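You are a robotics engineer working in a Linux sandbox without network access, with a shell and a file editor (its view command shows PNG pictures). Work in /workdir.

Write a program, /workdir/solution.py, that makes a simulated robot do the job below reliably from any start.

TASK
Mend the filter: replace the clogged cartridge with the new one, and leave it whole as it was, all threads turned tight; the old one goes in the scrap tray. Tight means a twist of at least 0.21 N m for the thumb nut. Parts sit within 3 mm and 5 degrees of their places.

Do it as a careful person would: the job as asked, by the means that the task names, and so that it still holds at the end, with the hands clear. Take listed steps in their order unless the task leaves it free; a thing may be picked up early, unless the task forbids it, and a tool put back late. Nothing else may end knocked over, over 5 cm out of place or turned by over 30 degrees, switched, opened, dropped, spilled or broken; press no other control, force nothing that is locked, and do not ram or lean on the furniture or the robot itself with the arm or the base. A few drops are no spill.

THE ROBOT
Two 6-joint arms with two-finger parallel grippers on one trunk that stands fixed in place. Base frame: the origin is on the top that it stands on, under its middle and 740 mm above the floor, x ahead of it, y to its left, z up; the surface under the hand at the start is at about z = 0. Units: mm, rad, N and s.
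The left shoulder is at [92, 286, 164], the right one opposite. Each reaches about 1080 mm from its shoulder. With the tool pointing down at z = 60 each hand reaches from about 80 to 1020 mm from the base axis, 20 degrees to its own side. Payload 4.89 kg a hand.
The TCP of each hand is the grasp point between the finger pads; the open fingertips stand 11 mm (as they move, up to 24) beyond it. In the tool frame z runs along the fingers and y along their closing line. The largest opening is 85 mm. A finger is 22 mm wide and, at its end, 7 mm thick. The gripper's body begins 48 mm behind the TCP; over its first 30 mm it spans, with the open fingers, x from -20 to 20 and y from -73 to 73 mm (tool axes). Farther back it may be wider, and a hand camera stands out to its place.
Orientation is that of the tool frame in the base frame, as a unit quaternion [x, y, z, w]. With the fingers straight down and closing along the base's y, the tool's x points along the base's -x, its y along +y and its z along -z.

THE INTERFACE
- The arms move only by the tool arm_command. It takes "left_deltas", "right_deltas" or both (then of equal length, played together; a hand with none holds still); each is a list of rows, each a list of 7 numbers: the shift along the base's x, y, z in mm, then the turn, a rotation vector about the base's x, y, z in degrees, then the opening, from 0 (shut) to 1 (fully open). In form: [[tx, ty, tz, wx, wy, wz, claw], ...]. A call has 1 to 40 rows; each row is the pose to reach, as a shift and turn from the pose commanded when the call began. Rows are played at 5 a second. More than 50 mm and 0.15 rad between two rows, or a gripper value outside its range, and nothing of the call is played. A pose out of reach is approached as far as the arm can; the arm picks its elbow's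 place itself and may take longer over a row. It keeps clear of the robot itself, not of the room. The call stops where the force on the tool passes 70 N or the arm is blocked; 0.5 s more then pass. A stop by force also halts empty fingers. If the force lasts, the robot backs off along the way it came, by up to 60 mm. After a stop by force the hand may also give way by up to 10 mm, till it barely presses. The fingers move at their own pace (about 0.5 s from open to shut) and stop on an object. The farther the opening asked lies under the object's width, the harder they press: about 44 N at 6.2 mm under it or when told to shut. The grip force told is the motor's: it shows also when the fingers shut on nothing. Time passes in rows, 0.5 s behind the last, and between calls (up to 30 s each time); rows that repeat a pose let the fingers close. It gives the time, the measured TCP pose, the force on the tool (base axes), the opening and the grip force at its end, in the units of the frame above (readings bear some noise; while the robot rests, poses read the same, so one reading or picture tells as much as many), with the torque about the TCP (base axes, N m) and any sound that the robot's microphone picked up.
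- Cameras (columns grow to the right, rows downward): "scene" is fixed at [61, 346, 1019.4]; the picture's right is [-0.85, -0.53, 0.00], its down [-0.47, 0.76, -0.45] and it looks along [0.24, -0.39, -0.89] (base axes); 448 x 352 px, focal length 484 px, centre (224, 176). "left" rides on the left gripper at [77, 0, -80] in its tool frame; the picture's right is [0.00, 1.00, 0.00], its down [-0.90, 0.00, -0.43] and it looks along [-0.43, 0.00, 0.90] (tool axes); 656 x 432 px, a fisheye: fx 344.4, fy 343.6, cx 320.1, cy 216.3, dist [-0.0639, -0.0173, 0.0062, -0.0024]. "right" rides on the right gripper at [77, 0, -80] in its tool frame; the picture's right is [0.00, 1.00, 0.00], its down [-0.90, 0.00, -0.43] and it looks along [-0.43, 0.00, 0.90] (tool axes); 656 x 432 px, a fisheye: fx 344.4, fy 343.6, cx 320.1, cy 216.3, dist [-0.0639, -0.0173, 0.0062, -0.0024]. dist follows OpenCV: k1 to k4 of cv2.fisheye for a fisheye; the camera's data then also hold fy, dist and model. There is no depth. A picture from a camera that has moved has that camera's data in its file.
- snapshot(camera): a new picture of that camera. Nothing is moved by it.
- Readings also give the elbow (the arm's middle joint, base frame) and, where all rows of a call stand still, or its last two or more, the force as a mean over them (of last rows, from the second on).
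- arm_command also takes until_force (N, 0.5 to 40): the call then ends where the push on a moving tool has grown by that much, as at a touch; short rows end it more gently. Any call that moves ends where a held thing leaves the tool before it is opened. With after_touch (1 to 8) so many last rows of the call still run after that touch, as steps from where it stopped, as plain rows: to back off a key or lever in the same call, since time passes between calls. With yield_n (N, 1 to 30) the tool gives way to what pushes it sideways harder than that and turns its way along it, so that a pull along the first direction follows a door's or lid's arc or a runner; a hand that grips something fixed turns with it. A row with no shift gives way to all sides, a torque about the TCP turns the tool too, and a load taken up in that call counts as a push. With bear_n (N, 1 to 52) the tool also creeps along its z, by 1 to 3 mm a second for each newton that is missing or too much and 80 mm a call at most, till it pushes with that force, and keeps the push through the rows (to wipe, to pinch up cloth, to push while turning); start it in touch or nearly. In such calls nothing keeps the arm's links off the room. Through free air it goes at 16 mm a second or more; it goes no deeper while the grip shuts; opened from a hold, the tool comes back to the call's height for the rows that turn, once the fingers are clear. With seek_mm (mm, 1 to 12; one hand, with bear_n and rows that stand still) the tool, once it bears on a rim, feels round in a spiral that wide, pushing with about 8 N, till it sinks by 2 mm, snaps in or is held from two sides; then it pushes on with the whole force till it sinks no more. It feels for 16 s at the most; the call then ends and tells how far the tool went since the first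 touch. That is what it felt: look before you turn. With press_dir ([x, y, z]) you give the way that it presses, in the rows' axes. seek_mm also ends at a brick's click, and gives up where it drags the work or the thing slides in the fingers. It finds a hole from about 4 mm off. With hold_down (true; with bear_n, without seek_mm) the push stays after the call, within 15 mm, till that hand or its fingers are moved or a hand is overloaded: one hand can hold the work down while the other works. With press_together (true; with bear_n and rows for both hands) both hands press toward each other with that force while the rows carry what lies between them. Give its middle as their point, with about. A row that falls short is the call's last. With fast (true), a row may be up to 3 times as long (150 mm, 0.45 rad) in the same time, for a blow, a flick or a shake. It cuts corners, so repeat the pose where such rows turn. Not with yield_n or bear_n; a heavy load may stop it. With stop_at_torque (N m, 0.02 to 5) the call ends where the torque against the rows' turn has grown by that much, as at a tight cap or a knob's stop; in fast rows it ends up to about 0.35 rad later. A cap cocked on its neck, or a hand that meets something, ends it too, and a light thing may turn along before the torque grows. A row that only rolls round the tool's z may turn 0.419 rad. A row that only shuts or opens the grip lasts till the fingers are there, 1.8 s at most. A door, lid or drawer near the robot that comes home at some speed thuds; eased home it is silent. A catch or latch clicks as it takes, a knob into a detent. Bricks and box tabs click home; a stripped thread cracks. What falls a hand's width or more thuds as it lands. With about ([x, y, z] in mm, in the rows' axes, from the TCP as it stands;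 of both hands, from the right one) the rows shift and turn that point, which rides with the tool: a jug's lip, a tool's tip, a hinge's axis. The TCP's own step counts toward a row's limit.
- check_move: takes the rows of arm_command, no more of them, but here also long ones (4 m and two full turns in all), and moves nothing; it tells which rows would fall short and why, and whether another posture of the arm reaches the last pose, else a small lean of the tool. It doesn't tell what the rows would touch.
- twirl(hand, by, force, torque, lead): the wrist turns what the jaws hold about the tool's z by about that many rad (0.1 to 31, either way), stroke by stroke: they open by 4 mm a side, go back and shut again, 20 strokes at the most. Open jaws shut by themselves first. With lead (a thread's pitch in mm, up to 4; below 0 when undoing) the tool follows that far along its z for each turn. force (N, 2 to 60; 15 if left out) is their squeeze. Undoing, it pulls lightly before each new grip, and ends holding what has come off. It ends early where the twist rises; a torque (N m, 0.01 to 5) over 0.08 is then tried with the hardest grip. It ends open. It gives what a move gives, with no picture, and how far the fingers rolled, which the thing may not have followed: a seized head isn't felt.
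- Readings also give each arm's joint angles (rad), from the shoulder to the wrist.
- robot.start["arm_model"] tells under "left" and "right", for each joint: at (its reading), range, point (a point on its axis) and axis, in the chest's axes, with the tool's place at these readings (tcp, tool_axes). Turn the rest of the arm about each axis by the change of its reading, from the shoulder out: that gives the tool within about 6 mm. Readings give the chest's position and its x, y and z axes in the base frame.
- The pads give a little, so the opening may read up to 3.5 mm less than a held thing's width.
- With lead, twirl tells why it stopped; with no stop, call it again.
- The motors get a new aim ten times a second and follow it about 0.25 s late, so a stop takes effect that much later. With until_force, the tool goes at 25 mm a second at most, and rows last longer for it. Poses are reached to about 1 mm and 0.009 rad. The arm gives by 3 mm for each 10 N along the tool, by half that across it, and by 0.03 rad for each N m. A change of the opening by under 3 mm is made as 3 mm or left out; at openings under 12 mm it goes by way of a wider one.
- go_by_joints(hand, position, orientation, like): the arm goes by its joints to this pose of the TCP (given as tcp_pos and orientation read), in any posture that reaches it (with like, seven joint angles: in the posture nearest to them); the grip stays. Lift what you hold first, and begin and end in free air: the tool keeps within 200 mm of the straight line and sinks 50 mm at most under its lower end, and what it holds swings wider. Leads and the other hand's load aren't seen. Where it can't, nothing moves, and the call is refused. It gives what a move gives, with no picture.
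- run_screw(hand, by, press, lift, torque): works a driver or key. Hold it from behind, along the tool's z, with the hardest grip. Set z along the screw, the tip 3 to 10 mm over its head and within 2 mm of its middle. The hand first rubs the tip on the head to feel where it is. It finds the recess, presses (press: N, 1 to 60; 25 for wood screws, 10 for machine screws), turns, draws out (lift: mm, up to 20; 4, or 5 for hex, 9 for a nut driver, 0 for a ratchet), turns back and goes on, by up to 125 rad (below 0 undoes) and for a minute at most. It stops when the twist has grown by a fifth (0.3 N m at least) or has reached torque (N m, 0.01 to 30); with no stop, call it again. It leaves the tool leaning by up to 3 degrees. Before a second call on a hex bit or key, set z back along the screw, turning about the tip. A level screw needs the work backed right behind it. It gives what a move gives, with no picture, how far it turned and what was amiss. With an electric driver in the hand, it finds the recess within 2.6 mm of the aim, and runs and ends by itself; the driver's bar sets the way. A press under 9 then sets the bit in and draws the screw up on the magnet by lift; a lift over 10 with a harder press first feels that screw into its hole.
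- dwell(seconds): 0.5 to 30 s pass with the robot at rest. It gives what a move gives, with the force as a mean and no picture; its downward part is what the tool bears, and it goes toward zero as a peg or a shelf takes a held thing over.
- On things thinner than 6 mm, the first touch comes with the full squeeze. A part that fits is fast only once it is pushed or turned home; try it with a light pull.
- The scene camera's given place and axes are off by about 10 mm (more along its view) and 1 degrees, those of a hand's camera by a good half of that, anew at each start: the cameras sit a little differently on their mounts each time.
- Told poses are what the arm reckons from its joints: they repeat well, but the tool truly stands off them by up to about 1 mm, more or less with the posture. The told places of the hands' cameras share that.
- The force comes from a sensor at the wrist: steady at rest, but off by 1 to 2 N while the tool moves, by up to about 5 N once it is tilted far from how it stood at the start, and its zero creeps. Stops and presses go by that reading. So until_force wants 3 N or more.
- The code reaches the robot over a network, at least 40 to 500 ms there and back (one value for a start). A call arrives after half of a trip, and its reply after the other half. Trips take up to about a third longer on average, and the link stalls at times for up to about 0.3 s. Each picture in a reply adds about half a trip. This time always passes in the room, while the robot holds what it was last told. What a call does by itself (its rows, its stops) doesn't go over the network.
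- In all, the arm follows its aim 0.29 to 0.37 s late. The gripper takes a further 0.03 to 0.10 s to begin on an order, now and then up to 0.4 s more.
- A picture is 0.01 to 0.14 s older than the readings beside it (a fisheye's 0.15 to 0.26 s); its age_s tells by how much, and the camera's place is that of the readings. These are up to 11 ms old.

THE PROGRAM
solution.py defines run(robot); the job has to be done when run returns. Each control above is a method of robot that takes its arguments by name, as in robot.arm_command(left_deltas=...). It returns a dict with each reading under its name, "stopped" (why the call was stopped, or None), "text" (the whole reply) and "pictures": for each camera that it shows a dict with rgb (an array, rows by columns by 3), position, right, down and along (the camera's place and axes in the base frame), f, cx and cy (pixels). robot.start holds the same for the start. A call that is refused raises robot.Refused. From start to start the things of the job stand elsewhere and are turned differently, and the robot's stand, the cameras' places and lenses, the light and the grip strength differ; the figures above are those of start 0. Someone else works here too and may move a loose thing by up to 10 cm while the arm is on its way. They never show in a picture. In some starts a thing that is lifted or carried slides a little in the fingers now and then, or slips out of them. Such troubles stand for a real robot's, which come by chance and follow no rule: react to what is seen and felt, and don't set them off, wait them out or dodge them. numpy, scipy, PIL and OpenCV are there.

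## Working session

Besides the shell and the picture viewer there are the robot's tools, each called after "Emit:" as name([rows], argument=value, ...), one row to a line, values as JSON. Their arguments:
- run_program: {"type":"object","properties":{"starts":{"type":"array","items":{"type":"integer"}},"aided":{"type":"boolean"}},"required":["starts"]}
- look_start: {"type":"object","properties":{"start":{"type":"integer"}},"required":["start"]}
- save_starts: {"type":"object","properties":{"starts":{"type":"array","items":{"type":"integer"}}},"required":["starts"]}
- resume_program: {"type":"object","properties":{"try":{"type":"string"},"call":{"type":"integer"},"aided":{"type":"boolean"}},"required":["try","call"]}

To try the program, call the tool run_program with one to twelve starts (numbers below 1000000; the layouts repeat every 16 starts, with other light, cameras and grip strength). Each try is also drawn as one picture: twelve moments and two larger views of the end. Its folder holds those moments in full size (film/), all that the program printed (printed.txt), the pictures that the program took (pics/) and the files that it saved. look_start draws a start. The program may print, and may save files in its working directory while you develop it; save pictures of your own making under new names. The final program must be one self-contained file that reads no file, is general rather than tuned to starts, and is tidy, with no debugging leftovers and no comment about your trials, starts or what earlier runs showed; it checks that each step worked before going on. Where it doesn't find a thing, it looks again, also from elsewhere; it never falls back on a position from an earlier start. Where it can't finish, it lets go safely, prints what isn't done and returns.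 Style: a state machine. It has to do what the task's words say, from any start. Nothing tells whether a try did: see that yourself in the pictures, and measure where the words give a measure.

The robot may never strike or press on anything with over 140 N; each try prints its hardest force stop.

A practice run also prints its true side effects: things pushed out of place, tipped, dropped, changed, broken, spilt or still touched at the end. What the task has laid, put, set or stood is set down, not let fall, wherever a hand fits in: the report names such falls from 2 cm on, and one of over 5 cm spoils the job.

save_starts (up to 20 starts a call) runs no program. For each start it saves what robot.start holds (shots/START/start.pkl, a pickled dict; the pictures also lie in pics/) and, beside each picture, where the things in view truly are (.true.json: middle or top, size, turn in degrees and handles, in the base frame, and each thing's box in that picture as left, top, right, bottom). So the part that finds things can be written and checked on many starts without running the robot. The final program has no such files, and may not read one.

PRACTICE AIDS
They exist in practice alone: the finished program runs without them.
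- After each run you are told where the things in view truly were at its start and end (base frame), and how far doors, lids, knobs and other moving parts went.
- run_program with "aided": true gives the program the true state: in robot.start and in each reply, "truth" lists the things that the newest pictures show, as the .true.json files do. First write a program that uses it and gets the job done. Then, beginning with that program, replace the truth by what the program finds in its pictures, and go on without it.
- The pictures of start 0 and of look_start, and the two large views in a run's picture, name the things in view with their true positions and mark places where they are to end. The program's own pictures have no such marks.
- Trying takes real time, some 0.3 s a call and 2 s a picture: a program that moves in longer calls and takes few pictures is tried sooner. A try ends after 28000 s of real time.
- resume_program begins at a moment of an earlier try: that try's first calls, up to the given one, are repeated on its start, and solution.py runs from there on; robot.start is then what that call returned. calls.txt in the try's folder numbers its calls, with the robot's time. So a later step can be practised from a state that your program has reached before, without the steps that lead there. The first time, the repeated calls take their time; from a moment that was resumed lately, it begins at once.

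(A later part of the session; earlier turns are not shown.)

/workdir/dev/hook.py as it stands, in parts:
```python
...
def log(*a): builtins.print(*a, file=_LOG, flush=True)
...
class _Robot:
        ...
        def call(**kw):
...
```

Emit:
run_program(starts=[0,3,4,5,9,12], aided=true)

```text
start 0: the program ran to its end; ended at 1177 s after 552 calls; force stops 0; side effects: filter old was dropped, not set down; picture: runs/021_start0/film.png
truly, at the start (base frame, mm): new cartridge middle [206.0, 170.0, 40.0], turned -67.0 degrees; blue filter bell middle [310.0, 95.0, 98.0], turned -90.0 degrees; yellow yoke middle [310.0, 95.0, 179.0], turned -90.0 degrees; thumb nut middle [310.0, 157.0, 191.0], turned -90.0 degrees; thumb nut middle [310.0, 33.0, 191.0], turned -90.0 degrees; scrap tray top [238.0, -102.0, 4.0], turned -79.0 degrees; filter leaflet middle [621.0, 53.0, 133.0], turned -90.0 degrees
truly, at the end (base frame, mm): blue filter bell middle [311.0, 94.0, 98.0], turned -85.0 degrees; yellow yoke middle [311.0, 95.0, 178.0], turned -90.0 degrees; thumb nut middle [310.0, 157.0, 191.0], turned -127.0 degrees; thumb nut middle [310.0, 33.0, 191.0], turned -137.0 degrees; clogged cartridge middle [218.0, -76.0, 44.0], turned 180.0 degrees; scrap tray top [237.0, -102.0, 4.0], turned -79.0 degrees; red bottle middle [330.0, -460.0, 64.0], turned -84.0 degrees; green bottle middle [335.0, -370.0, 64.0], turned -87.0 degrees; blue bottle middle [235.0, -460.0, 64.0], turned -94.0 degrees; yellow bottle middle [240.0, -370.0, 64.0], turned -99.0 degrees; bottle leaflet middle [579.0, -705.0, 133.0], turned -90.0 degrees; filter leaflet middle [621.0, 53.0, 133.0], turned -90.0 degrees; scrap tray middle [237.0, -102.0, 15.0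], turned -79.0 degrees
INJECT bell [ 340. -236.  274.]
INJECT screen [373. 303. 349.]
T screen TABLE search the screen is nowhere to be seen [ 370. -130.  380.]
INJECT end cap [436. -32. 152.]
INJECT clogged cartridge [234. -90. 198.]
The filter is mended.

start 3: the program ran to its end; ended at 1220 s after 575 calls; force stops 0; side effects: filter old was dropped, not set down; picture: runs/021_start3/film.png
truly, at the start (base frame, mm): new cartridge middle [223.0, -113.0, 40.0], turned 161.0 degrees; blue filter bell middle [310.0, 95.0, 98.0], turned -90.0 degrees; yellow yoke middle [310.0, 95.0, 179.0], turned -90.0 degrees; thumb nut middle [310.0, 157.0, 191.0], turned -90.0 degrees; thumb nut middle [310.0, 33.0, 191.0], turned -90.0 degrees; scrap tray top [352.0, -100.0, 4.0], turned 6.0 degrees; filter leaflet middle [617.0, -12.0, 133.0], turned -85.0 degrees; scrap tray middle [352.0, -100.0, 15.0], turned 6.0 degrees
truly, at the end (base frame, mm): blue filter bell middle [311.0, 96.0, 98.0], turned 135.0 degrees; yellow yoke middle [311.0, 95.0, 178.0], turned -90.0 degrees; thumb nut middle [310.0, 157.0, 191.0], turned -127.0 degrees; thumb nut middle [310.0, 33.0, 191.0], turned -119.0 degrees; clogged cartridge middle [391.0, -117.0, 44.0], turned -159.0 degrees; scrap tray top [352.0, -100.0, 4.0], turned 6.0 degrees; red bottle middle [330.0, -460.0, 64.0], turned -84.0 degrees; green bottle middle [335.0, -370.0, 64.0], turned -87.0 degrees; blue bottle middle [235.0, -460.0, 64.0], turned -94.0 degrees; yellow bottle middle [240.0, -370.0, 64.0], turned -99.0 degrees; bottle leaflet middle [579.0, -705.0, 133.0], turned -90.0 degrees; scrap tray middle [352.0, -100.0, 15.0], turned 6.0 degrees
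INJECT screen [396. 320. 254.]
INJECT clogged cartridge [353. -99. 198.]
INJECT right thumb nut [180.  22. 241.]
.. right thumb nut put_down -> CARRY
The filter is mended.

start 4: the program ran to its end; ended at 1020 s after 498 calls; force stops 0; side effects: none; picture: runs/021_start4/film.png
truly, at the start (base frame, mm): new cartridge middle [240.0, -146.0, 40.0], turned 129.0 degrees; blue filter bell middle [310.0, 95.0, 98.0], turned -90.0 degrees; yellow yoke middle [310.0, 95.0, 179.0], turned -90.0 degrees; thumb nut middle [310.0, 157.0, 191.0], turned -90.0 degrees; thumb nut middle [310.0, 33.0, 191.0], turned -90.0 degrees; scrap tray top [418.0, -125.0, 4.0], turned -100.0 degrees; filter leaflet middle [594.0, 199.0, 133.0], turned -100.0 degrees; scrap tray middle [418.0, -125.0, 15.0], turned -100.0 degrees
truly, at the end (base frame, mm): new cartridge middle [311.0, 95.0, 64.0], turned -28.0 degrees; red end cap middle [311.0, 95.0, 115.0], turned -90.0 degrees; steel screen middle [180.0, -156.0, 62.0], turned 53.0 degrees; blue filter bell middle [373.0, 304.0, 74.0], turned 69.0 degrees; yellow yoke middle [352.0, -240.0, 6.0], turned -15.0 degrees; thumb nut middle [149.0, 96.0, 7.0], turned -106.0 degrees; thumb nut middle [186.0, -13.0, 7.0], turned -118.0 degrees; clogged cartridge middle [416.0, -136.0, 44.0], turned -90.0 degrees; yellow bottle middle [240.0, -370.0, 64.0], turned -99.0 degrees; scrap tray middle [414.0, -140.0, 15.0], turned -102.0 degrees; green bottle middle [335.0, -370.0, 64.0], turned -87.0 degrees; blue bottle middle [235.0, -460.0, 64.0], turned -94.0 degrees; red bottle middle [330.0, -460.0, 64.0], turned -84.0 degrees; bottle leaflet middle [579.0, -705.0, 133.0], turned -90.0 degrees
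INJECT bell [496. -45. 430.]
INJECT new cartridge [ 248. -119.  296.]
INJECT screen [480. -33. 407.]
.. screen make_room -> SEARCH
T screen SEAT search the screen is nowhere to be seen [ 185. -159.   79.]
T screen SEAT recover out of reach [ 185. -159.  104.]
T screen SEAT recover out of reach [ 185. -159.  104.]
T screen SEAT recover out of reach [ 185. -159.  104.]
T screen SEAT recover out of reach [ 185. -159.  104.]
T screen SEAT recover out of reach [ 185. -159.  104.]
While drawing back: out of reach.
Stopped: out of reach.
Not done: the screen isn't fitted.
Not done: the bell isn't fitted.
Not done: the yoke isn't fitted.
Not done: the right thumb nut isn't fitted.
Not done: the left thumb nut isn't fitted.
Not done: the right thumb nut isn't turned tight.
Not done: the left thumb nut isn't turned tight.
Not done: the clogged cartridge isn't put in the scrap tray.

start 5: the program ran to its end; ended at 1101 s after 511 calls; force stops 0; side effects: none; picture: runs/021_start5/film.png
truly, at the start (base frame, mm): new cartridge middle [187.0, 52.0, 40.0], turned -84.0 degrees; blue filter bell middle [310.0, 95.0, 98.0], turned -90.0 degrees; yellow yoke middle [310.0, 95.0, 179.0], turned -90.0 degrees; thumb nut middle [310.0, 157.0, 191.0], turned -90.0 degrees; thumb nut middle [310.0, 33.0, 191.0], turned -90.0 degrees; scrap tray top [286.0, -71.0, 4.0], turned -95.0 degrees; filter leaflet middle [538.0, 202.0, 133.0], turned -104.0 degrees
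truly, at the end (base frame, mm): blue filter bell middle [311.0, 96.0, 98.0], turned 151.0 degrees; yellow yoke middle [310.0, 94.0, 178.0], turned -91.0 degrees; thumb nut middle [310.0, 157.0, 191.0], turned -126.0 degrees; thumb nut middle [310.0, 33.0, 191.0], turned -88.0 degrees; clogged cartridge middle [285.0, -70.0, 44.0], turned -90.0 degrees; scrap tray top [286.0, -71.0, 4.0], turned -95.0 degrees; red bottle middle [330.0, -460.0, 64.0], turned -84.0 degrees; green bottle middle [335.0, -370.0, 64.0], turned -87.0 degrees; filter leaflet middle [538.0, 202.0, 133.0], turned -104.0 degrees; blue bottle middle [235.0, -460.0, 64.0], turned -94.0 degrees; yellow bottle middle [240.0, -370.0, 64.0], turned -99.0 degrees; scrap tray middle [286.0, -71.0, 15.0], turned -95.0 degrees; bottle leaflet middle [579.0, -705.0, 133.0], turned -90.0 degrees
.. end cap grip -> LOCATE
INJECT screen [ 409. -200.  254.]
INJECT right thumb nut [157. -80. 146.]
The filter is mended.

start 9: the program ran to its end; ended at 1063 s after 926 calls; force stops 1, the hardest at 70 N; side effects: none; picture: runs/021_start9/film.png
truly, at the start (base frame, mm): new cartridge middle [296.0, -117.0, 40.0], turned -44.0 degrees; blue filter bell middle [310.0, 95.0, 98.0], turned -90.0 degrees; yellow yoke middle [310.0, 95.0, 179.0], turned -90.0 degrees; thumb nut middle [310.0, 157.0, 191.0], turned -90.0 degrees; thumb nut middle [310.0, 33.0, 191.0], turned -90.0 degrees; scrap tray top [440.0, -222.0, 4.0], turned -92.0 degrees; filter leaflet middle [548.0, 157.0, 133.0], turned -93.0 degrees; scrap tray middle [440.0, -222.0, 15.0], turned -92.0 degrees
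truly, at the end (base frame, mm): new cartridge middle [296.0, -117.0, 40.0], turned -44.0 degrees; red end cap middle [446.0, -107.0, 15.0], turned -53.0 degrees; steel screen middle [163.0, -26.0, 62.0], turned 120.0 degrees; blue filter bell middle [392.0, 405.0, 74.0], turned -180.0 degrees; yellow yoke middle [152.0, 101.0, 6.0], turned -90.0 degrees; thumb nut middle [357.0, 264.0, 7.0], turned -106.0 degrees; thumb nut middle [364.0, -52.0, 7.0], turned -67.0 degrees; clogged cartridge middle [310.0, 95.0, 64.0], turned -90.0 degrees; scrap tray top [440.0, -222.0, 4.0], turned -92.0 degrees; scrap tray middle [440.0, -222.0, 15.0], turned -92.0 degrees; filter leaflet middle [548.0, 157.0, 133.0], turned -93.0 degrees; red bottle middle [330.0, -460.0, 64.0], turned -84.0 degrees; green bottle middle [335.0, -370.0, 64.0], turned -87.0 degrees; blue bottle middle [235.0, -460.0, 64.0], turned -94.0 degrees; yellow bottle middle [240.0, -370.0, 64.0], turned -99.0 degrees; bottle leaflet middle [579.0, -705.0, 133.0], turned -90.0 degrees
T bell TABLE grip stopped in row 1 (left hand): the force on the too [310.  94. 178.]
INJECT screen [160. -68. 254.]
INJECT end cap [250. -26. 246.]
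Stopped: no headway with the end cap.
Not done: the end cap isn't set aside.
Not done: the clogged cartridge isn't put in the scrap tray.
Not done: the new cartridge isn't fitted.
Not done: the end cap isn't fitted.
Not done: the screen isn't fitted.
Not done: the bell isn't fitted.
Not done: the yoke isn't fitted.
Not done: the right thumb nut isn't fitted.
Not done: the left thumb nut isn't fitted.
Not done: the right thumb nut isn't turned tight.
Not done: the left thumb nut isn't turned tight.

start 12: the program ran to its end; ended at 1211 s after 578 calls; force stops 0; side effects: none; picture: runs/021_start12/film.png
truly, at the start (base frame, mm): new cartridge middle [122.0, 5.0, 40.0], turned -131.0 degrees; blue filter bell middle [310.0, 95.0, 98.0], turned -90.0 degrees; yellow yoke middle [310.0, 95.0, 179.0], turned -90.0 degrees; thumb nut middle [310.0, 157.0, 191.0], turned -90.0 degrees; thumb nut middle [310.0, 33.0, 191.0], turned -90.0 degrees; scrap tray top [330.0, -140.0, 4.0], turned -165.0 degrees; filter leaflet middle [548.0, -34.0, 133.0], turned -83.0 degrees; scrap tray middle [330.0, -140.0, 15.0], turned -165.0 degrees
truly, at the end (base frame, mm): blue filter bell middle [310.0, 94.0, 98.0], turned 120.0 degrees; yellow yoke middle [309.0, 96.0, 179.0], turned -90.0 degrees; thumb nut middle [310.0, 157.0, 191.0], turned -128.0 degrees; thumb nut middle [310.0, 33.0, 191.0], turned -134.0 degrees; clogged cartridge middle [329.0, -138.0, 44.0], turned -90.0 degrees; scrap tray top [331.0, -138.0, 4.0], turned -165.0 degrees; red bottle middle [330.0, -460.0, 64.0], turned -84.0 degrees; green bottle middle [335.0, -370.0, 64.0], turned -87.0 degrees; blue bottle middle [235.0, -460.0, 64.0], turned -94.0 degrees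; filter leaflet middle [549.0, -34.0, 133.0], turned -83.0 degrees; yellow bottle middle [240.0, -370.0, 64.0], turned -99.0 degrees; bottle leaflet middle [579.0, -705.0, 133.0], turned -90.0 degrees
INJECT bell [228. -44. 274.]
INJECT screen [351. 202. 351.]
.. right thumb nut grip -> LOCATE
The filter is mended.
```

```bash
cd /workdir && cat > dev/lg.sh <<'EOF'
#!/bin/bash
# lg.sh run from-pattern nlines width
awk -v pat="$2" '$0 ~ pat {p=1} p' /workdir/runs/$1/log.txt | grep -v '^   call.*Mz \S*  TRUE' | awk '/check:/{c++; last=$0; next} {if(c){print "   checks", c, substr(last,38,110); c=0}; print}' | sed -e 's/np.float64//g; s/array//g; s/  */ /g; s/stopped in row \([0-9]*\) (left hand): the force on the tool changed by as much.*TRUE/touch TRUE/' | cut -c1-${4:-170} | head -${3:-40}
EOF
dev/lg.sh 021_start9 '^LOCATE bell' 16 330; echo; dev/lg.sh 021_start9 'INJECT end cap' 48 170
```

```text
LOCATE bell/TABLE t=289.6 call=113 aim=[152. 100. 238.4] yaw=-90 pitch=0 place=[310. 94.8 24. ] tip=0.0 turn=45
 fit#116 bell [309.9 94.4 24. ] h 60 d=[-0.1 -0.4 0. ] lean 0.0 q 0.67 tint 0.74 TRUE [310.0, 95.0] z24.0 tilt 0 yaw -90.0
 fit#116 bell [309.9 94.4 24.9] h 60 d=[0. 0.1 0.9] lean 0.2 q 0.67 tint 0.74 TRUE [310.0, 95.0] z24.0 tilt 0 yaw -90.0
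GRIP bell/TABLE t=295.3 call=116 aim=[310. 94.8 248. ] yaw=60 pitch=0 place=[309.9 94.4 24. ] tip=0.0 turn=60
 fit#119 bell [309.8 94.6 24. ] h 60 d=[-0.1 0.2 0. ] lean 0.0 q 0.49 tint 0.77 TRUE [310.0, 95.0] z24.0 tilt 0 yaw -90.0
 call 120 t 301.7 tcp [310.0, 93.9, 177.9] open 31.6 F [-0.3, -0.1, -0.2] Mz -0.01 stops so far: 1, the hardest at 70 N | stopped in row 1 (left hand): the force on the tool passed its limit at 70 N (the readings are from after the stop); the commanded pose is now the measured one TRUE [310.0, 95.0] z24.0 tilt 0 yaw -90.0
 TROUBLE stopped in row 1 (left hand): the force on the tool passed its limit at 70 N (the readings are from after the stop); the commanded pose is now the measured one
RECOVER bell/TABLE t=301.7 call=120 aim=[310. 93.9 177.9] yaw=60 pitch=-0 place=[309.9 94.4 24. ] tip=0.0 turn=60
LOCATE bell/TABLE t=305.1 call=122 aim=[310. 93.8 238.7] yaw=60 pitch=-0 place=[309.9 94.4 24. ] tip=0.0 turn=60
 fit#126 bell [310.4 94.2 24. ] h 60 d=[ 0.5 -0.2 0. ] lean 0.0 q 0.68 tint 0.75 TRUE [310.0, 95.0] z24.0 tilt 0 yaw -90.0
 fit#126 bell [310.4 94.3 24.8] h 60 d=[-0. 0. 0.8] lean 0.1 q 0.69 tint 0.75 TRUE [310.0, 95.0] z24.0 tilt 0 yaw -90.0
GRIP bell/TABLE t=307.8 call=126 aim=[309.9 94.4 248. ] yaw=60 pitch=0 place=[310.4 94.2 24. ] tip=0.0 turn=60
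 fit#129 bell [310.6 94.1 24. ] h 60 d=[ 0.2 -0.1 0. ] lean 0.0 q 0.50 tint 0.78 TRUE [310.0, 95.0] z24.0 tilt 0 yaw -90.0
CARRY bell/TABLE t=314.8 call=130 aim=[310.4 94.2 178. ] yaw=60 pitch=0 place=[310.4 94.2 24. ] tip=0.0 turn=60
 fit#134 bell [391.5 404.2 213.2] h -30 d=[-0.5 0.5 -0.2] lean 0.1 q 0.61 tint 0.72 TRUE [392.0, 404.0] z213.0 tilt 0 yaw -180.0
 fit#134 bell [391.6 404.1 213.6] h -30 d=[-0.4 0.4 0.2] lean 0.0 q 0.61 tint 0.72 TRUE [392.0, 404.0] z213.0 tilt 0 yaw -180.0

 INJECT end cap Pose(place=([250.3, -25.8, 246.4]), yaw=(65.60722403018151), pitch=3.651379973795205, gap=85.0)
 call 189 t 404.9 tcp [250.6, -26.1, 246.9] open 85.3 F [0.6, 0.4, -0.1] Mz 0.0 heard: thud | stops so far: 1, the hardest at 70 N TRUE [254.0, -10.0] z0.0 tilt 180 yaw 6
RECOVER end cap/TABLE t=406.5 call=190 aim=[250.3 -25.8 246.4] yaw=66 pitch=4 place=[310. 95.1 104. ] tip=0.0 turn=60
SEARCH end cap/TABLE t=408.1 call=191 aim=[250.3 -25.8 246.4] yaw=66 pitch=4 place=[310. 95.1 104. ] tip=0.0 turn=60
 spot#194 end cap True [254.3 -10.7 0. ] tip 180 turn 60 TRUE [254.0, -10.0] z0.0 tilt 180 yaw 64.0
 spot#197 end cap True [254.3 -10.9 0. ] tip 180 turn 60 TRUE [254.0, -10.0] z0.0 tilt 180 yaw 64.0
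LOCATE end cap/TABLE t=415.3 call=197 aim=[254.3 -10.7 300. ] yaw=-49 pitch=0 place=[254.3 -10.9 0. ] tip=180 turn=60
 fit#201 180 [253.1 -10.5 0. ] h -15 d=[-1.2 0.5 0. ] lean 0.0 q 0.60 tint 0.72 TRUE [254.0, -10.0] z0.0 tilt 180 yaw 64.0
 fit#201 180 [253.8 -10.6 2.4] h -15 d=[ 0.7 -0.2 2.4] lean 0.7 q 0.79 tint 0.74 TRUE [254.0, -10.0] z0.0 tilt 180 yaw 64.0
GRIP end cap/TABLE t=428.7 call=201 aim=[255.9 -11.3 97.6] yaw=-195 pitch=10 place=[253.8 -10.6 2.4] tip=180 turn=-15
 fit#204 180 [253.8 -10.7 2.4] h -15 d=[-0. -0. 0.] lean 0.0 q 0.71 tint 0.64 TRUE [254.0, -10.0] z0.0 tilt 180 yaw 64.0
CARRY end cap/TABLE t=435.5 call=205 aim=[255.4 -11.1 30. ] yaw=-195 pitch=10 place=[253.8 -10.6 2.4] tip=180 turn=-15
 checks 8 row 6, 7, 8, 9, 10, 11, 12, 13, 14 (row 6: the arm would meet the other arm; short by 40.0 mm and 0.367 rad; 
 fit#219 132 [ 344.5 -244.3 213.4] h 165 d=[ 0.1 -0.1 -0.2] lean 0.8 q 0.70 tint 0.90 TRUE [338.0, -242.0] z198.0 tilt 132 yaw -112.0
 fit#219 132 [ 344.3 -244.3 214.3] h 165 d=[-0.1 -0. 0.7] lean 0.0 q 0.68 tint 0.90 TRUE [338.0, -242.0] z198.0 tilt 132 yaw -112.0
 bare 1.00
 landing (([ 344., -244., 0.]), (165.0)) regrip True -> PUT_DOWN
PUT_DOWN end cap/TABLE t=450.5 call=219 aim=[ 350.4 -245.7 241.6] yaw=-15 pitch=-38 place=[253.8 -10.6 2.4] tip=132 turn=-15
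 call 221 t 461.2 tcp [350.7, -245.9, 30.5] open 46.7 F [1.3, 0.8, 1.5] Mz 0.1 stops so far: 1, the hardest at 70 N | touch TRUE [338.0, -242.0] z-13.0 tilt 131 yaw -112.
 fit#222 132 [ 344.1 -244.1 2.3] h 165 d=[-0.2 0.1 -0.5] lean 0.2 q 0.62 tint 0.89 TRUE [338.0, -242.0] z-13.0 tilt 131 yaw -112.0
 fit#222 132 [ 344.1 -244.1 2.2] h 165 d=[-0.2 0.1 -0.7] lean 0.0 q 0.63 tint 0.89 TRUE [338.0, -242.0] z-13.0 tilt 131 yaw -112.0
LOCATE end cap/TABLE t=463.0 call=223 aim=[ 350.4 -245.7 30.5] yaw=-15 pitch=-38 place=[ 344. -244. 0.] tip=132 turn=165
 fit#228 132 [ 345.2 -243.1 0. ] h 166 d=[1.2 0.9 0. ] lean 0.0 q 0.38 tint 0.60 TRUE [339.0, -242.0] z-15.0 tilt 128 yaw -112.0
 fit#228 132 [ 345. -243. 0.2] h 167 d=[-0.2 0.1 0.2] lean 0.1 q 0.39 tint 0.60 TRUE [339.0, -242.0] z-15.0 tilt 128 yaw -112.0
GRIP end cap/TABLE t=476.2 call=228 aim=[ 339.3 -242.7 97.8] yaw=-15 pitch=30 place=[ 345.2 -243.1 0. ] tip=132 turn=166
 fit#231 132 [ 345.9 -243.4 0. ] h 166 d=[ 0.7 -0.2 0. ] lean 0.0 q 0.31 tint 0.12 TRUE [339.0, -242.0] z-15.0 tilt 128 yaw -112.0
CARRY end cap/TABLE t=483.4 call=232 aim=[ 340.5 -242. 27.8] yaw=-14 pitch=30 place=[ 345.2 -243.1 0. ] tip=132 turn=166
 checks 29 row 4, 5, 6, 7, 8, 9, 10 (row 4: the arm would meet the other arm; short by 20.0 mm and 0.14 rad; no clear po
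 fit#266 132 [ 447.1 -105.2 221.6] h -135 d=[-1.8 -1.8 1.8] lean 2.6 q 0.55 tint 0.53 TRUE [444.0, -108.0] z206.0 tilt 129 yaw -53.0
 fit#266 132 [ 448.1 -104.2 222.3] h -135 d=[-0.8 -0.7 2.5] lean 0.0 q 0.36 tint 0.54 TRUE [444.0, -108.0] z206.0 tilt 129 yaw -53.0
 bare 1.00
 landing (([ 448., -104., 0.]), (-135.0)) regrip False -> PUT_DOWN
PUT_DOWN end cap/TABLE t=499.5 call=266 aim=[ 444.6 -107.4 246.9] yaw=45 pitch=30 place=[ 345.2 -243.1 0. ] tip=132 turn=166
 call 268 t 510.5 tcp [446.4, -106.7, 27.7] open 46.4 F [0.1, 0.5, 0.2] Mz -0.01 stops so far: 1, the hardest at 70 N | touch TRUE [445.0, -108.0] z-14.0 tilt 128 yaw -53
 fit#269 132 [ 447. -106.1 2.5] h -135 d=[-1.8 -1.9 0.3] lean 1.8 q 0.39 tint 0.18 TRUE [445.0, -108.0] z-14.0 tilt 128 yaw -53.0
 fit#269 132 [ 448.6 -104.5 2.7] h -135 d=[-0.3 -0.3 0.5] lean 0.0 q 0.27 tint 0.18 TRUE [445.0, -108.0] z-14.0 tilt 128 yaw -53.0
LOCATE end cap/TABLE t=512.3 call=270 aim=[ 445.5 -106.5 27.7] yaw=45 pitch=30 place=[ 448. -104. 0.] tip=132 turn=-135
 fit#274 132 [ 449.8 -103.9 0. ] h -135 d=[1.8 0.1 0. ] lean 0.0 q 0.41 tint 0.74 TRUE [445.0, -108.0] z-14.0 tilt 129 yaw -53.0
 fit#274 132 [ 449.8 -104. -0. ] h -135 d=[ 0. -0. -0.] lean 0.0 q 0.41 tint 0.74 TRUE [445.0, -108.0] z-14.0 tilt 129 yaw -53.0
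GRIP end cap/TABLE t=515.8 call=274 aim=[ 444.6 -107.4 97.6] yaw=45 pitch=30 place=[ 449.8 -103.9 0. ] tip=132 turn=-135
 fit#277 132 [ 450.1 -103.2 0. ] h -135 d=[0.3 0.7 0. ] lean 0.0 q 0.33 tint 0.08 TRUE [445.0, -108.0] z-14.0 tilt 129 yaw -53.0
CARRY end cap/TABLE t=522.9 call=278 aim=[ 446.4 -107.4 27.8] yaw=45 pitch=30 place=[ 449.8 -103.9 0. ] tip=132 turn=-135
 checks 29 row 6, 7, 8, 9, 10, 11, 12 (row 6: the arm would meet the other arm; short by 11.0 mm and 0.07 rad; no clear 
 fit#312 132 [ 446.9 -105.8 221.3] h -135 d=[-1.4 -1.5 2. ] lean 2.0 q 0.49 tint 0.52 TRUE [444.0, -109.0] z205.0 tilt 129 yaw -53.0
 fit#312 132 [ 447.8 -104.8 221.7] h -135 d=[-0.6 -0.5 2.5] lean 0.0 q 0.37 tint 0.53 TRUE [444.0, -109.0] z205.0 tilt 129 yaw -53.0
 bare 1.00
 landing (([ 448., -104., 0.]), (-135.0)) regrip False -> PUT_DOWN
PUT_DOWN end cap/TABLE t=537.8 call=312 aim=[ 444.6 -107.4 246.9] yaw=45 pitch=30 place=[ 449.8 -103.9 0. ] tip=132 turn=-135
```

```bash
cd /workdir && dev/lg.sh 021_start4 'INJECT screen' 50 260; echo; dev/lg.sh 021_start0 'INJECT screen' 42 150
```

```text
 INJECT screen Pose(place=([479.7, -33.1, 406.8]), yaw=(-151.39713123924028), pitch=-15.719740084891033, gap=85.0)
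 call 355 t 798.5 tcp [480.2, -33.0, 406.9] open 85.1 F [-0.4, -0.7, -0.5] Mz -0.03 heard: thud TRUE [374.0, -28.0] z-13.0 tilt 90 yaw 123.0
RECOVER screen/SEAT t=800.4 call=356 aim=[479.7 -33.1 406.8] yaw=-151 pitch=-16 place=[568.4 -99.9 0. ] tip=0.0 turn=-45
SEARCH screen/SEAT t=802.3 call=357 aim=[479.7 -33.1 406.8] yaw=-151 pitch=-16 place=[568.4 -99.9 0. ] tip=0.0 turn=-45
 spot#360 screen True [401. -10.3 0. ] tip 90 turn 33 TRUE [374.0, -28.0] z-13.0 tilt 90 yaw 123.0
 spot#363 screen True [401.2 -10.4 0. ] tip 90 turn 33 TRUE [374.0, -28.0] z-13.0 tilt 90 yaw 123.0
LOCATE screen/SEAT t=812.1 call=363 aim=[401. -10.3 300. ] yaw=-37 pitch=0 place=[401.2 -10.4 0. ] tip=90 turn=33
 fit#367 90 [400.8 -10.2 0. ] h 33 d=[-0.3 0.2 0. ] lean 0.0 q 0.37 tint 0.95 TRUE [374.0, -28.0] z-13.0 tilt 90 yaw 123.0
 fit#367 90 [400.9 -10. 1.1] h 33 d=[0. 0.3 1.1] lean 0.0 q 0.45 tint 0.95 TRUE [374.0, -28.0] z-13.0 tilt 90 yaw 123.0
GRIP screen/SEAT t=825.6 call=367 aim=[399.2 -11.6 107.2] yaw=-147 pitch=-20 place=[400.8 -10.2 0. ] tip=90 turn=33
 fit#370 90 [400.8 -10.2 0. ] h 33 d=[-0. -0. 0.] lean 0.0 q 0.31 tint 0.77 TRUE [374.0, -28.0] z-13.0 tilt 90 yaw 123.0
CARRY screen/SEAT t=834.0 call=371 aim=[398.9 -11.5 37.2] yaw=-147 pitch=-20 place=[400.8 -10.2 0. ] tip=90 turn=33
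 checks 12 row 6, 7, 8, 9, 10, 11 (row 6: the arm would meet the other arm; short by 89.0 mm and 0.471 rad; no clear pos
 fit#390 90 [ 232.7 -104.2 223. ] h 120 d=[ 0.5 -0.5 0.4] lean 0.3 q 0.45 tint 0.72 TRUE [249.0, -132.0] z209.0 tilt 90 yaw -151.0
 fit#390 90 [ 232.7 -104.1 222.7] h 120 d=[ 0.4 -0.3 0.1] lean 0.0 q 0.42 tint 0.72 TRUE [249.0, -132.0] z209.0 tilt 90 yaw -151.0
 bare 1.00
 landing (([ 232., -104., 0.]), (120.0)) regrip False -> PUT_DOWN
PUT_DOWN screen/SEAT t=848.8 call=390 aim=[ 233.1 -106. 259.4] yaw=-60 pitch=-20 place=[400.8 -10.2 0. ] tip=90 turn=33
 call 392 t 860.6 tcp [233.3, -105.6, 37.2] open 61.2 F [-0.6, -0.9, 1.4] Mz -0.08 touch TRUE [249.0, -132.0] z-13.0 tilt 90 yaw -150.0
 fit#393 90 [ 233.6 -106. 0.4] h 120 d=[ 1.5 -2.3 0.3] lean 2.2 q 0.23 tint 0.79 TRUE [249.0, -132.0] z-13.0 tilt 90 yaw -150.0
 fit#393 90 [ 232.5 -104.2 -2.2] h 120 d=[ 0.4 -0.6 -2.2] lean 0.0 q 0.21 tint 0.89 TRUE [249.0, -132.0] z-13.0 tilt 90 yaw -150.0
LOCATE screen/SEAT t=862.9 call=394 aim=[ 233.1 -106. 37.2] yaw=-60 pitch=-20 place=[ 232. -104. 0.] tip=90 turn=120
 fit#399 90 [ 232.6 -103.2 0. ] h 120 d=[0.6 0.8 0. ] lean 0.0 q 0.14 tint 0.83 TRUE [235.0, -140.0] z-4.0 tilt 90 yaw -151.0
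 fit#399 90 [ 232.8 -102.8 0.8] h 119 d=[0.2 0.4 0.8] lean 0.6 q 0.16 tint 0.83 TRUE [235.0, -140.0] z-4.0 tilt 90 yaw -151.0
SEARCH screen/SEAT t=875.8 call=399 aim=[ 230.3 -101.1 106.7] yaw=-60 pitch=30 place=[ 232. -104. 0.] tip=90 turn=120
 spot#403 screen True [ 242.4 -152.3 0. ] tip 90 turn 299 TRUE [235.0, -140.0] z-4.0 tilt 90 yaw -151.0
 spot#406 screen True [ 242.5 -152.9 0. ] tip 90 turn 299 TRUE [235.0, -140.0] z-4.0 tilt 90 yaw -151.0
LOCATE screen/SEAT t=885.9 call=406 aim=[ 242.4 -152.3 300. ] yaw=-59 pitch=0 place=[ 242.5 -152.9 0. ] tip=90 turn=299
 fit#410 90 [ 242.1 -153. 0. ] h -61 d=[-0.4 -0. 0. ] lean 0.0 q 0.55 tint 0.90 TRUE [235.0, -140.0] z-4.0 tilt 90 yaw -151.0
 fit#410 90 [ 242.5 -153.2 0.9] h -61 d=[ 0.4 -0.2 0.9] lean 0.4 q 0.60 tint 0.90 TRUE [235.0, -140.0] z-4.0 tilt 90 yaw -151.0
GRIP screen/SEAT t=897.2 call=410 aim=[ 244.6 -156.7 106. ] yaw=-61 pitch=-40 place=[ 242.1 -153. 0. ] tip=90 turn=299
 fit#413 90 [ 242.2 -153. 0. ] h -61 d=[ 0.1 -0. 0. ] lean 0.0 q 0.45 tint 0.85 TRUE [235.0, -140.0] z-4.0 tilt 90 yaw -151.0
CARRY screen/SEAT t=905.6 call=414 aim=[ 244.2 -156.7 36. ] yaw=-61 pitch=-40 place=[ 242.1 -153. 0. ] tip=90 turn=299
 fit#419 90 [ 204.1 -135.8 256.7] h -15 d=[-0.7 0.3 0. ] lean 0.3 q 0.67 tint 0.81 TRUE [190.0, -132.0] z252.0 tilt 90 yaw -105.0
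 fit#419 90 [ 203.9 -135.7 256.4] h -15 d=[-0.9 0.3 -0.2] lean 0.0 q 0.67 tint 0.82 TRUE [190.0, -132.0] z252.0 tilt 90 yaw -105.0
 bare 1.00
 landing (([ 204., -136., 0.]), (-15.0)) regrip False -> PUT_DOWN
PUT_DOWN screen/SEAT t=915.4 call=419 aim=[ 208.2 -137.1 293.2] yaw=-15 pitch=-40 place=[ 242.1 -153. 0. ] tip=90 turn=299
 call 421 t 928.8 tcp [208.1, -136.8, 35.9] open 61.2 F [0.6, -0.4, 2.2] Mz -0.07 touch TRUE [189.0, -132.0] z-5.0 tilt 90 yaw -105.0
 fit#422 90 [ 203.1 -135.4 0. ] h -15 d=[-0.8 0.3 0.1] lean 0.1 q 0.52 tint 0.72 TRUE [189.0, -132.0] z-5.0 tilt 90 yaw -105.0
 fit#422 90 [ 203. -135.4 -0.1] h -15 d=[-0.9 0.3 0. ] lean 0.0 q 0.51 tint 0.72 TRUE [189.0, -132.0] z-5.0 tilt 90 yaw -105.0
LOCATE screen/SEAT t=931.2 call=423 aim=[ 208.2 -137.1 35.9] yaw=-15 pitch=-40 place=[ 204. -136. 0.] tip=90 turn=-15
 fit#428 90 [ 201.5 -136.7 0. ] h -15 d=[-2.5 -0.7 0. ] lean 0.0 q 0.43 tint 0.94 TRUE [188.0, -133.0] z-3.0 tilt 90 yaw -105.0
 fit#428 90 [ 202.2 -137. 0.6] h -15 d=[ 0.7 -0.3 0.6] lean 0.1 q 0.46 tint 0.94 TRUE [188.0, -133.0] z-3.0 tilt 90 yaw -105.0
GRIP screen/SEAT t=949.5 call=428 aim=[ 207.2 -136.9 106.7] yaw=-195 pitch=30 place=[ 201.5 -136.7 0. ] tip=90 turn=-15
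 fit#431 90 [ 201. -136. 0.] h -15 d=[-0.6 0.7 0. ] lean 0.0 q 0.35 tint 0.81 TRUE [188.0, -133.0] z-3.0 tilt 90 yaw -105.0
CARRY screen/SEAT t=958.0 call=432 aim=[ 204.8 -137.6 36.7] yaw=-195 pitch=30 place=[ 201.5 -136.7 0. ] tip=90 turn=-15
 fit#437 screen [ 177.4 -153.6 220.1] h 150 d=[-3.1 2.2 -1.2] lean 2.0 q 0.52 tint 0.48 TRUE [181.0, -156.0] z221.0 tilt 0 yaw 53.0
 fit#437 screen [ 180.8 -155.5 221.4] h 150 d=[0.3 0.3 0.1] lean 0.0 q 0.53 tint 0.48 TRUE [181.0, -156.0] z221.0 tilt 0 yaw 53.0
 bare 1.00

 INJECT screen Pose(place=([372.5, 303.3, 349. ]), yaw=(-83.26883400669738), pitch=2.2724153924651667, gap=85.0)
 call 153 t 365.9 tcp [372.5, 302.6, 348.9] open 85.1 F [-0.2, 0.9, 0.1] Mz -0.01 heard: thud TRUE [384.0, 233.0] z-12.0 tilt 90 yaw -171.0
RECOVER screen/TABLE t=367.5 call=154 aim=[372.5 303.3 349. ] yaw=-83 pitch=2 place=[309.6 95.1 24. ] tip=0.0 turn=60
SEARCH screen/TABLE t=369.4 call=155 aim=[372.5 303.3 349. ] yaw=-83 pitch=2 place=[309.6 95.1 24. ] tip=0.0 turn=60
 spot#158 screen True [385.5 219.5 0. ] tip 90 turn -82 TRUE [384.0, 233.0] z-12.0 tilt 90 yaw -171.0
 spot#161 screen False [385.5 219.5 0. ] tip 90 turn -82 TRUE [384.0, 233.0] z-12.0 tilt 90 yaw -171.0
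 spot#164 screen True [386.1 219.3 0. ] tip 90 turn -82 TRUE [384.0, 233.0] z-12.0 tilt 90 yaw -171.0
 spot#167 screen False [386.1 219.3 0. ] tip 90 turn -82 TRUE [384.0, 233.0] z-12.0 tilt 90 yaw -171.0
 spot#170 screen True [386.1 219.9 0. ] tip 90 turn -81 TRUE [384.0, 233.0] z-12.0 tilt 90 yaw -171.0
 spot#173 screen False [386.1 219.9 0. ] tip 90 turn -81 TRUE [384.0, 233.0] z-12.0 tilt 90 yaw -171.0
 spot#176 screen True [386.8 219.7 0. ] tip 90 turn -81 TRUE [384.0, 233.0] z-12.0 tilt 90 yaw -171.0
 spot#179 screen False [386.8 219.7 0. ] tip 90 turn -81 TRUE [384.0, 233.0] z-12.0 tilt 90 yaw -171.0
 spot#182 screen True [385.9 220.2 0. ] tip 90 turn -81 TRUE [384.0, 233.0] z-12.0 tilt 90 yaw -171.0
 spot#185 screen False [385.9 220.2 0. ] tip 90 turn -81 TRUE [384.0, 233.0] z-12.0 tilt 90 yaw -171.0
 spot#188 screen True [385.4 219.4 0. ] tip 90 turn -81 TRUE [384.0, 233.0] z-12.0 tilt 90 yaw -171.0
 spot#191 screen False [385.4 219.4 0. ] tip 90 turn -81 TRUE [384.0, 233.0] z-12.0 tilt 90 yaw -171.0
 spot#194 screen False [385.4 219.4 0. ] tip 90 turn -81 TRUE [384.0, 233.0] z-12.0 tilt 90 yaw -171.0
 spot#197 screen True [385.5 219.4 0. ] tip 90 turn -81 TRUE [384.0, 233.0] z-12.0 tilt 90 yaw -171.0
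 spot#200 screen False [385.5 219.4 0. ] tip 90 turn -81 TRUE [384.0, 233.0] z-12.0 tilt 90 yaw -171.0
 spot#203 screen False [385.5 219.4 0. ] tip 90 turn -81 TRUE [384.0, 233.0] z-12.0 tilt 90 yaw -171.0
 spot#206 screen False [385.5 219.4 0. ] tip 90 turn -81 TRUE [384.0, 233.0] z-12.0 tilt 90 yaw -171.0
 spot#209 screen False [385.5 219.4 0. ] tip 90 turn -81 TRUE [384.0, 233.0] z-12.0 tilt 90 yaw -171.0
 spot#212 screen True [386.1 219.9 0. ] tip 90 turn -80 TRUE [384.0, 233.0] z-12.0 tilt 90 yaw -171.0
 spot#215 screen False [386.1 219.9 0. ] tip 90 turn -80 TRUE [384.0, 233.0] z-12.0 tilt 90 yaw -171.0
 spot#218 screen False [386.1 219.9 0. ] tip 90 turn -80 TRUE [384.0, 233.0] z-12.0 tilt 90 yaw -171.0
 spot#221 screen False [386.1 219.9 0. ] tip 90 turn -80 TRUE [384.0, 233.0] z-12.0 tilt 90 yaw -171.0
 spot#224 screen False [386.1 219.9 0. ] tip 90 turn -80 TRUE [384.0, 233.0] z-12.0 tilt 90 yaw -171.0
 TROUBLE the screen is nowhere to be seen
RECOVER screen/TABLE t=472.4 call=224 aim=[ 370. -130. 380.] yaw=-148 pitch=0 place=[386.1 219.9 0. ] tip=90 turn=-80
LOCATE screen/TABLE t=475.3 call=225 aim=[ 370. -130. 380.] yaw=-148 pitch=0 place=[386.1 219.9 0. ] tip=90 turn=-80
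 fit#229 90 [385.7 219.9 0. ] h -81 d=[-0.3 0. 0. ] lean 0.0 q 0.49 tint 0.95 TRUE [384.0, 233.0] z-12.0 tilt 90 yaw -171.0
 fit#229 90 [385.8 219.2 0.5] h -81 d=[ 0.1 -0.7 0.5] lean 0.1 q 0.53 tint 0.95 TRUE [384.0, 233.0] z-12.0 tilt 90 yaw -171.0
GRIP screen/TABLE t=491.0 call=229 aim=[386.6 216.5 106.7] yaw=100 pitch=30 place=[385.7 219.9 0. ] tip=90 turn=-81
 fit#232 90 [386.1 219.8 0. ] h -81 d=[ 0.4 -0. 0. ] lean 0.0 q 0.22 tint 0.72 TRUE [384.0, 233.0] z-12.0 tilt 90 yaw -171.0
CARRY screen/TABLE t=498.6 call=233 aim=[386.3 216.6 36.7] yaw=99 pitch=30 place=[385.7 219.9 0. ] tip=90 turn=-81
 fit#238 screen [375.8 316.5 222.3] h 105 d=[-0. 0.5 0.2] lean 0.3 q 0.47 tint 0.72 TRUE [376.0, 316.0] z222.0 tilt 0 yaw -41.0
 fit#238 screen [376. 316. 222.4] h 105 d=[0.1 0. 0.3] lean 0.0 q 0.44 tint 0.72 TRUE [376.0, 316.0] z222.0 tilt 0 yaw -41.0
 bare 1.00
 landing (([376., 316., 0.]), (105.0)) regrip True -> PUT_DOWN
PUT_DOWN screen/TABLE t=512.2 call=238 aim=[377.5 310.4 301.1] yaw=-75 pitch=-60 place=[385.7 219.9 0. ] tip=0 turn=-81
 call 240 t 523.5 tcp [377.7, 310.4, 79.4] open 60.7 F [-2.8, 3.4, 2.6] Mz -0.25 touch TRUE [376.0, 316.0] z0.0 tilt 0 yaw -42.0
 fit#241 screen [376.3 315.8 0.1] h 105 d=[ 0.1 -0.2 0.1] lean 0.2 q 0.52 tint 0.91 TRUE [376.0, 316.0] z0.0 tilt 0 yaw -42.0
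```

```bash
cd /workdir && dev/lg.sh 021_start4 'fit#437' 26 300; grep "check:" runs/021_start9/log.txt | cut -c1-170 | sed -e 's/[0-9.]\+/N/g; s/\(N, \)\+/N /g' | sort | uniq -c | sort -rn | head; grep "check:" runs/021_start4/log.txt | cut -c1-170 | sed -e 's/[0-9.]\+/N/g; s/\(N, \)\+/N /g' | sort | uniq -c | sort -rn | head
```

```text
 fit#437 screen [ 177.4 -153.6 220.1] h 150 d=[-3.1 2.2 -1.2] lean 2.0 q 0.52 tint 0.48 TRUE [181.0, -156.0] z221.0 tilt 0 yaw 53.0
 fit#437 screen [ 180.8 -155.5 221.4] h 150 d=[0.3 0.3 0.1] lean 0.0 q 0.53 tint 0.48 TRUE [181.0, -156.0] z221.0 tilt 0 yaw 53.0
 bare 1.00
 landing (([ 180., -156., 0.]), (150.0)) regrip True -> PUT_DOWN
PUT_DOWN screen/SEAT t=971.8 call=437 aim=[ 185. -158.9 301.1] yaw=-30 pitch=-60 place=[ 201.5 -136.7 0. ] tip=0 turn=-15
 call 439 t 983.6 tcp [185.0, -158.6, 79.1] open 61.2 F [-0.7, 0.0, 2.2] Mz -0.05 touch TRUE [180.0, -156.0] z0.0 tilt 0 yaw 53.0
 fit#440 screen [ 178.2 -154.3 -3.2] h 150 d=[-1.8 1.4 -2.9] lean 0.0 q 0.61 tint 0.47 TRUE [180.0, -156.0] z0.0 tilt 0 yaw 53.0
 fit#440 screen [ 178.2 -154.2 -3.2] h 150 d=[-1.8 1.5 -3. ] lean 0.0 q 0.61 tint 0.47 TRUE [180.0, -156.0] z0.0 tilt 0 yaw 53.0
LOCATE screen/SEAT t=986.0 call=441 aim=[ 185. -158.9 79.1] yaw=-30 pitch=-60 place=[ 180. -156. 0.] tip=0 turn=150
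 checks 30 row 1, 2, 3, 4, 5, 6, 7, 8, 9, 10, 11 (row 1: the arm would meet the other arm; short by 57.0 mm and 0.0 rad;
MAKE_ROOM screen/SEAT t=986.0 call=471 aim=[ 185. -158.9 79.1] yaw=-30 pitch=-60 place=[ 180. -156. 0.] tip=0 turn=150
SEARCH screen/SEAT t=986.0 call=471 aim=[ 185. -158.9 79.1] yaw=-30 pitch=-60 place=[ 180. -156. 0.] tip=0 turn=150
 checks 15 row 1, 2, 3, 4, 5, 6 (row 1: the arm would meet the other arm; short by 57.0 mm and 0.0 rad; another posture 
 TROUBLE the screen is nowhere to be seen
RECOVER screen/SEAT t=986.0 call=486 aim=[ 185. -158.9 79.1] yaw=-30 pitch=-60 place=[ 180. -156. 0.] tip=0 turn=150
 call 488 t 1006.4 tcp [185.0, -158.7, 104.1] open 83.2 F [-0.1, 0.3, 0.6] Mz -0.01 left hand out of reach, approached as far as the arm can: row 3 (row 3: the arm would meet the other arm; short by 5.0 mm and 0.0 rad) TRUE [180.0, -156.0] z0.0 tilt 0 yaw 53.0
 TROUBLE out of reach
RECOVER screen/SEAT t=1006.4 call=488 aim=[ 185. -158.7 104.1] yaw=-30 pitch=-60 place=[ 180. -156. 0.] tip=0 turn=150
 call 490 t 1009.2 tcp [185.0, -158.7, 104.0] open 83.2 F [-0.4, 0.5, 0.8] Mz -0.02 left hand out of reach, approached as far as the arm can: row 1 (row 1: the arm would meet the other arm; short by 10.0 mm and 0.0 rad) TRUE [180.0, -156.0] z0.0 tilt 0 yaw 53.0
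 TROUBLE out of reach
RECOVER screen/SEAT t=1009.2 call=490 aim=[ 185. -158.7 104. ] yaw=-30 pitch=-60 place=[ 180. -156. 0.] tip=0 turn=150
 call 492 t 1012.1 tcp [185.0, -158.8, 104.0] open 83.2 F [-0.1, 0.3, 0.5] Mz -0.02 left hand out of reach, approached as far as the arm can: row 1 (row 1: the arm would meet the other arm; short by 10.0 mm and 0.0 rad) TRUE [180.0, -156.0] z0.0 tilt 0 yaw 53.0
 TROUBLE out of reach
RECOVER screen/SEAT t=1012.1 call=492 aim=[ 185. -158.8 104. ] yaw=-30 pitch=-60 place=[ 180. -156. 0.] tip=0 turn=150
 call 494 t 1014.8 tcp [185.0, -158.7, 104.0] open 83.2 F [-0.1, 0.1, 0.8] Mz -0.04 left hand out of reach, approached as far as the arm can: row 1 (row 1: the arm would meet the other arm; short by 10.0 mm and 0.0 rad) TRUE [180.0, -156.0] z0.0 tilt 0 yaw 53.0
 TROUBLE out of reach
     46    check: left hand would fall short: row N N (row N: the arm would meet the other arm; short by N mm and N rad; no clear posture reaches the last pose 
     45    check: left hand would fall short: row N N (row N: the arm would meet the other arm; short by N mm and N rad; no clear posture reaches the last pose from 
     31    check: left hand would fall short: row N N (row N: the arm would meet the other arm; short by N mm and N rad; another posture of the arm reaches 
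     29    check: left hand would fall short: row N N (row N: the arm would meet the other arm; short by N mm and N rad; no clear posture reaches the last 
     28    check: left hand would fall short: row N N (row N: the arm would meet the other arm; short by N mm and N rad; another posture of the arm reaches the 
     28    check: left hand would fall short: row N N (row N: the arm would meet the other arm; short by N mm and N rad; another posture of the arm reac
     27    check: left hand would fall short: row N N (row N: the arm would meet the other arm; short by N mm and N rad; no clear posture reaches the las
     22    check: left hand would fall short: row N N (row N: the arm would meet the other arm; short by N mm and N rad; no clear posture reaches th
     21    check: left hand would fall short: row N N (row N: the arm would meet the other arm; short by N mm and N rad; no clear posture reaches the
     19    check: left hand would fall short: row N N (row N: the arm would meet the other arm; short by N mm and N rad; another posture of the arm reache
      9    check: left hand would fall short: row N N (row N: the arm would meet the other arm; short by N mm and N rad; no clear posture reaches the last pose 
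      6    check: left hand would fall short: row N N (row N: the arm would meet the other arm; short by N mm and N rad; no clear postu
      6    check: left hand would fall short: row N N (row N: the arm would meet the other arm; short by N mm and N rad; another posture of the arm reaches the 
      6    check: left hand would fall short: row N N (row N: the arm would meet the other arm; short by N mm and N rad; another posture of the arm reaches 
      5    check: left hand would fall short: row N N (row N: the arm would meet the other arm; short by N mm and N rad; no clear posture reaches the last
      5    check: left hand would fall short: row N N (row N: the arm would meet the other arm; short by N mm and N rad; another posture of the arm reaches the las
      4    check: left hand would fall short: row N N (row N: the arm would meet the other arm; short by N mm and N rad; no clear posture reaches the last p
      4    check: left hand would fall short: row N N (row N: the arm would meet the other arm; short by N mm and N rad; another posture of the arm reache
      4    check: left hand would fall short: row N N (row N: the arm would meet the other arm; short by N mm and N rad; another posture of the arm rea
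      4    check: left hand would fall short: row N N (row N: the arm would meet the other arm; short by N mm and N rad; another posture of
```

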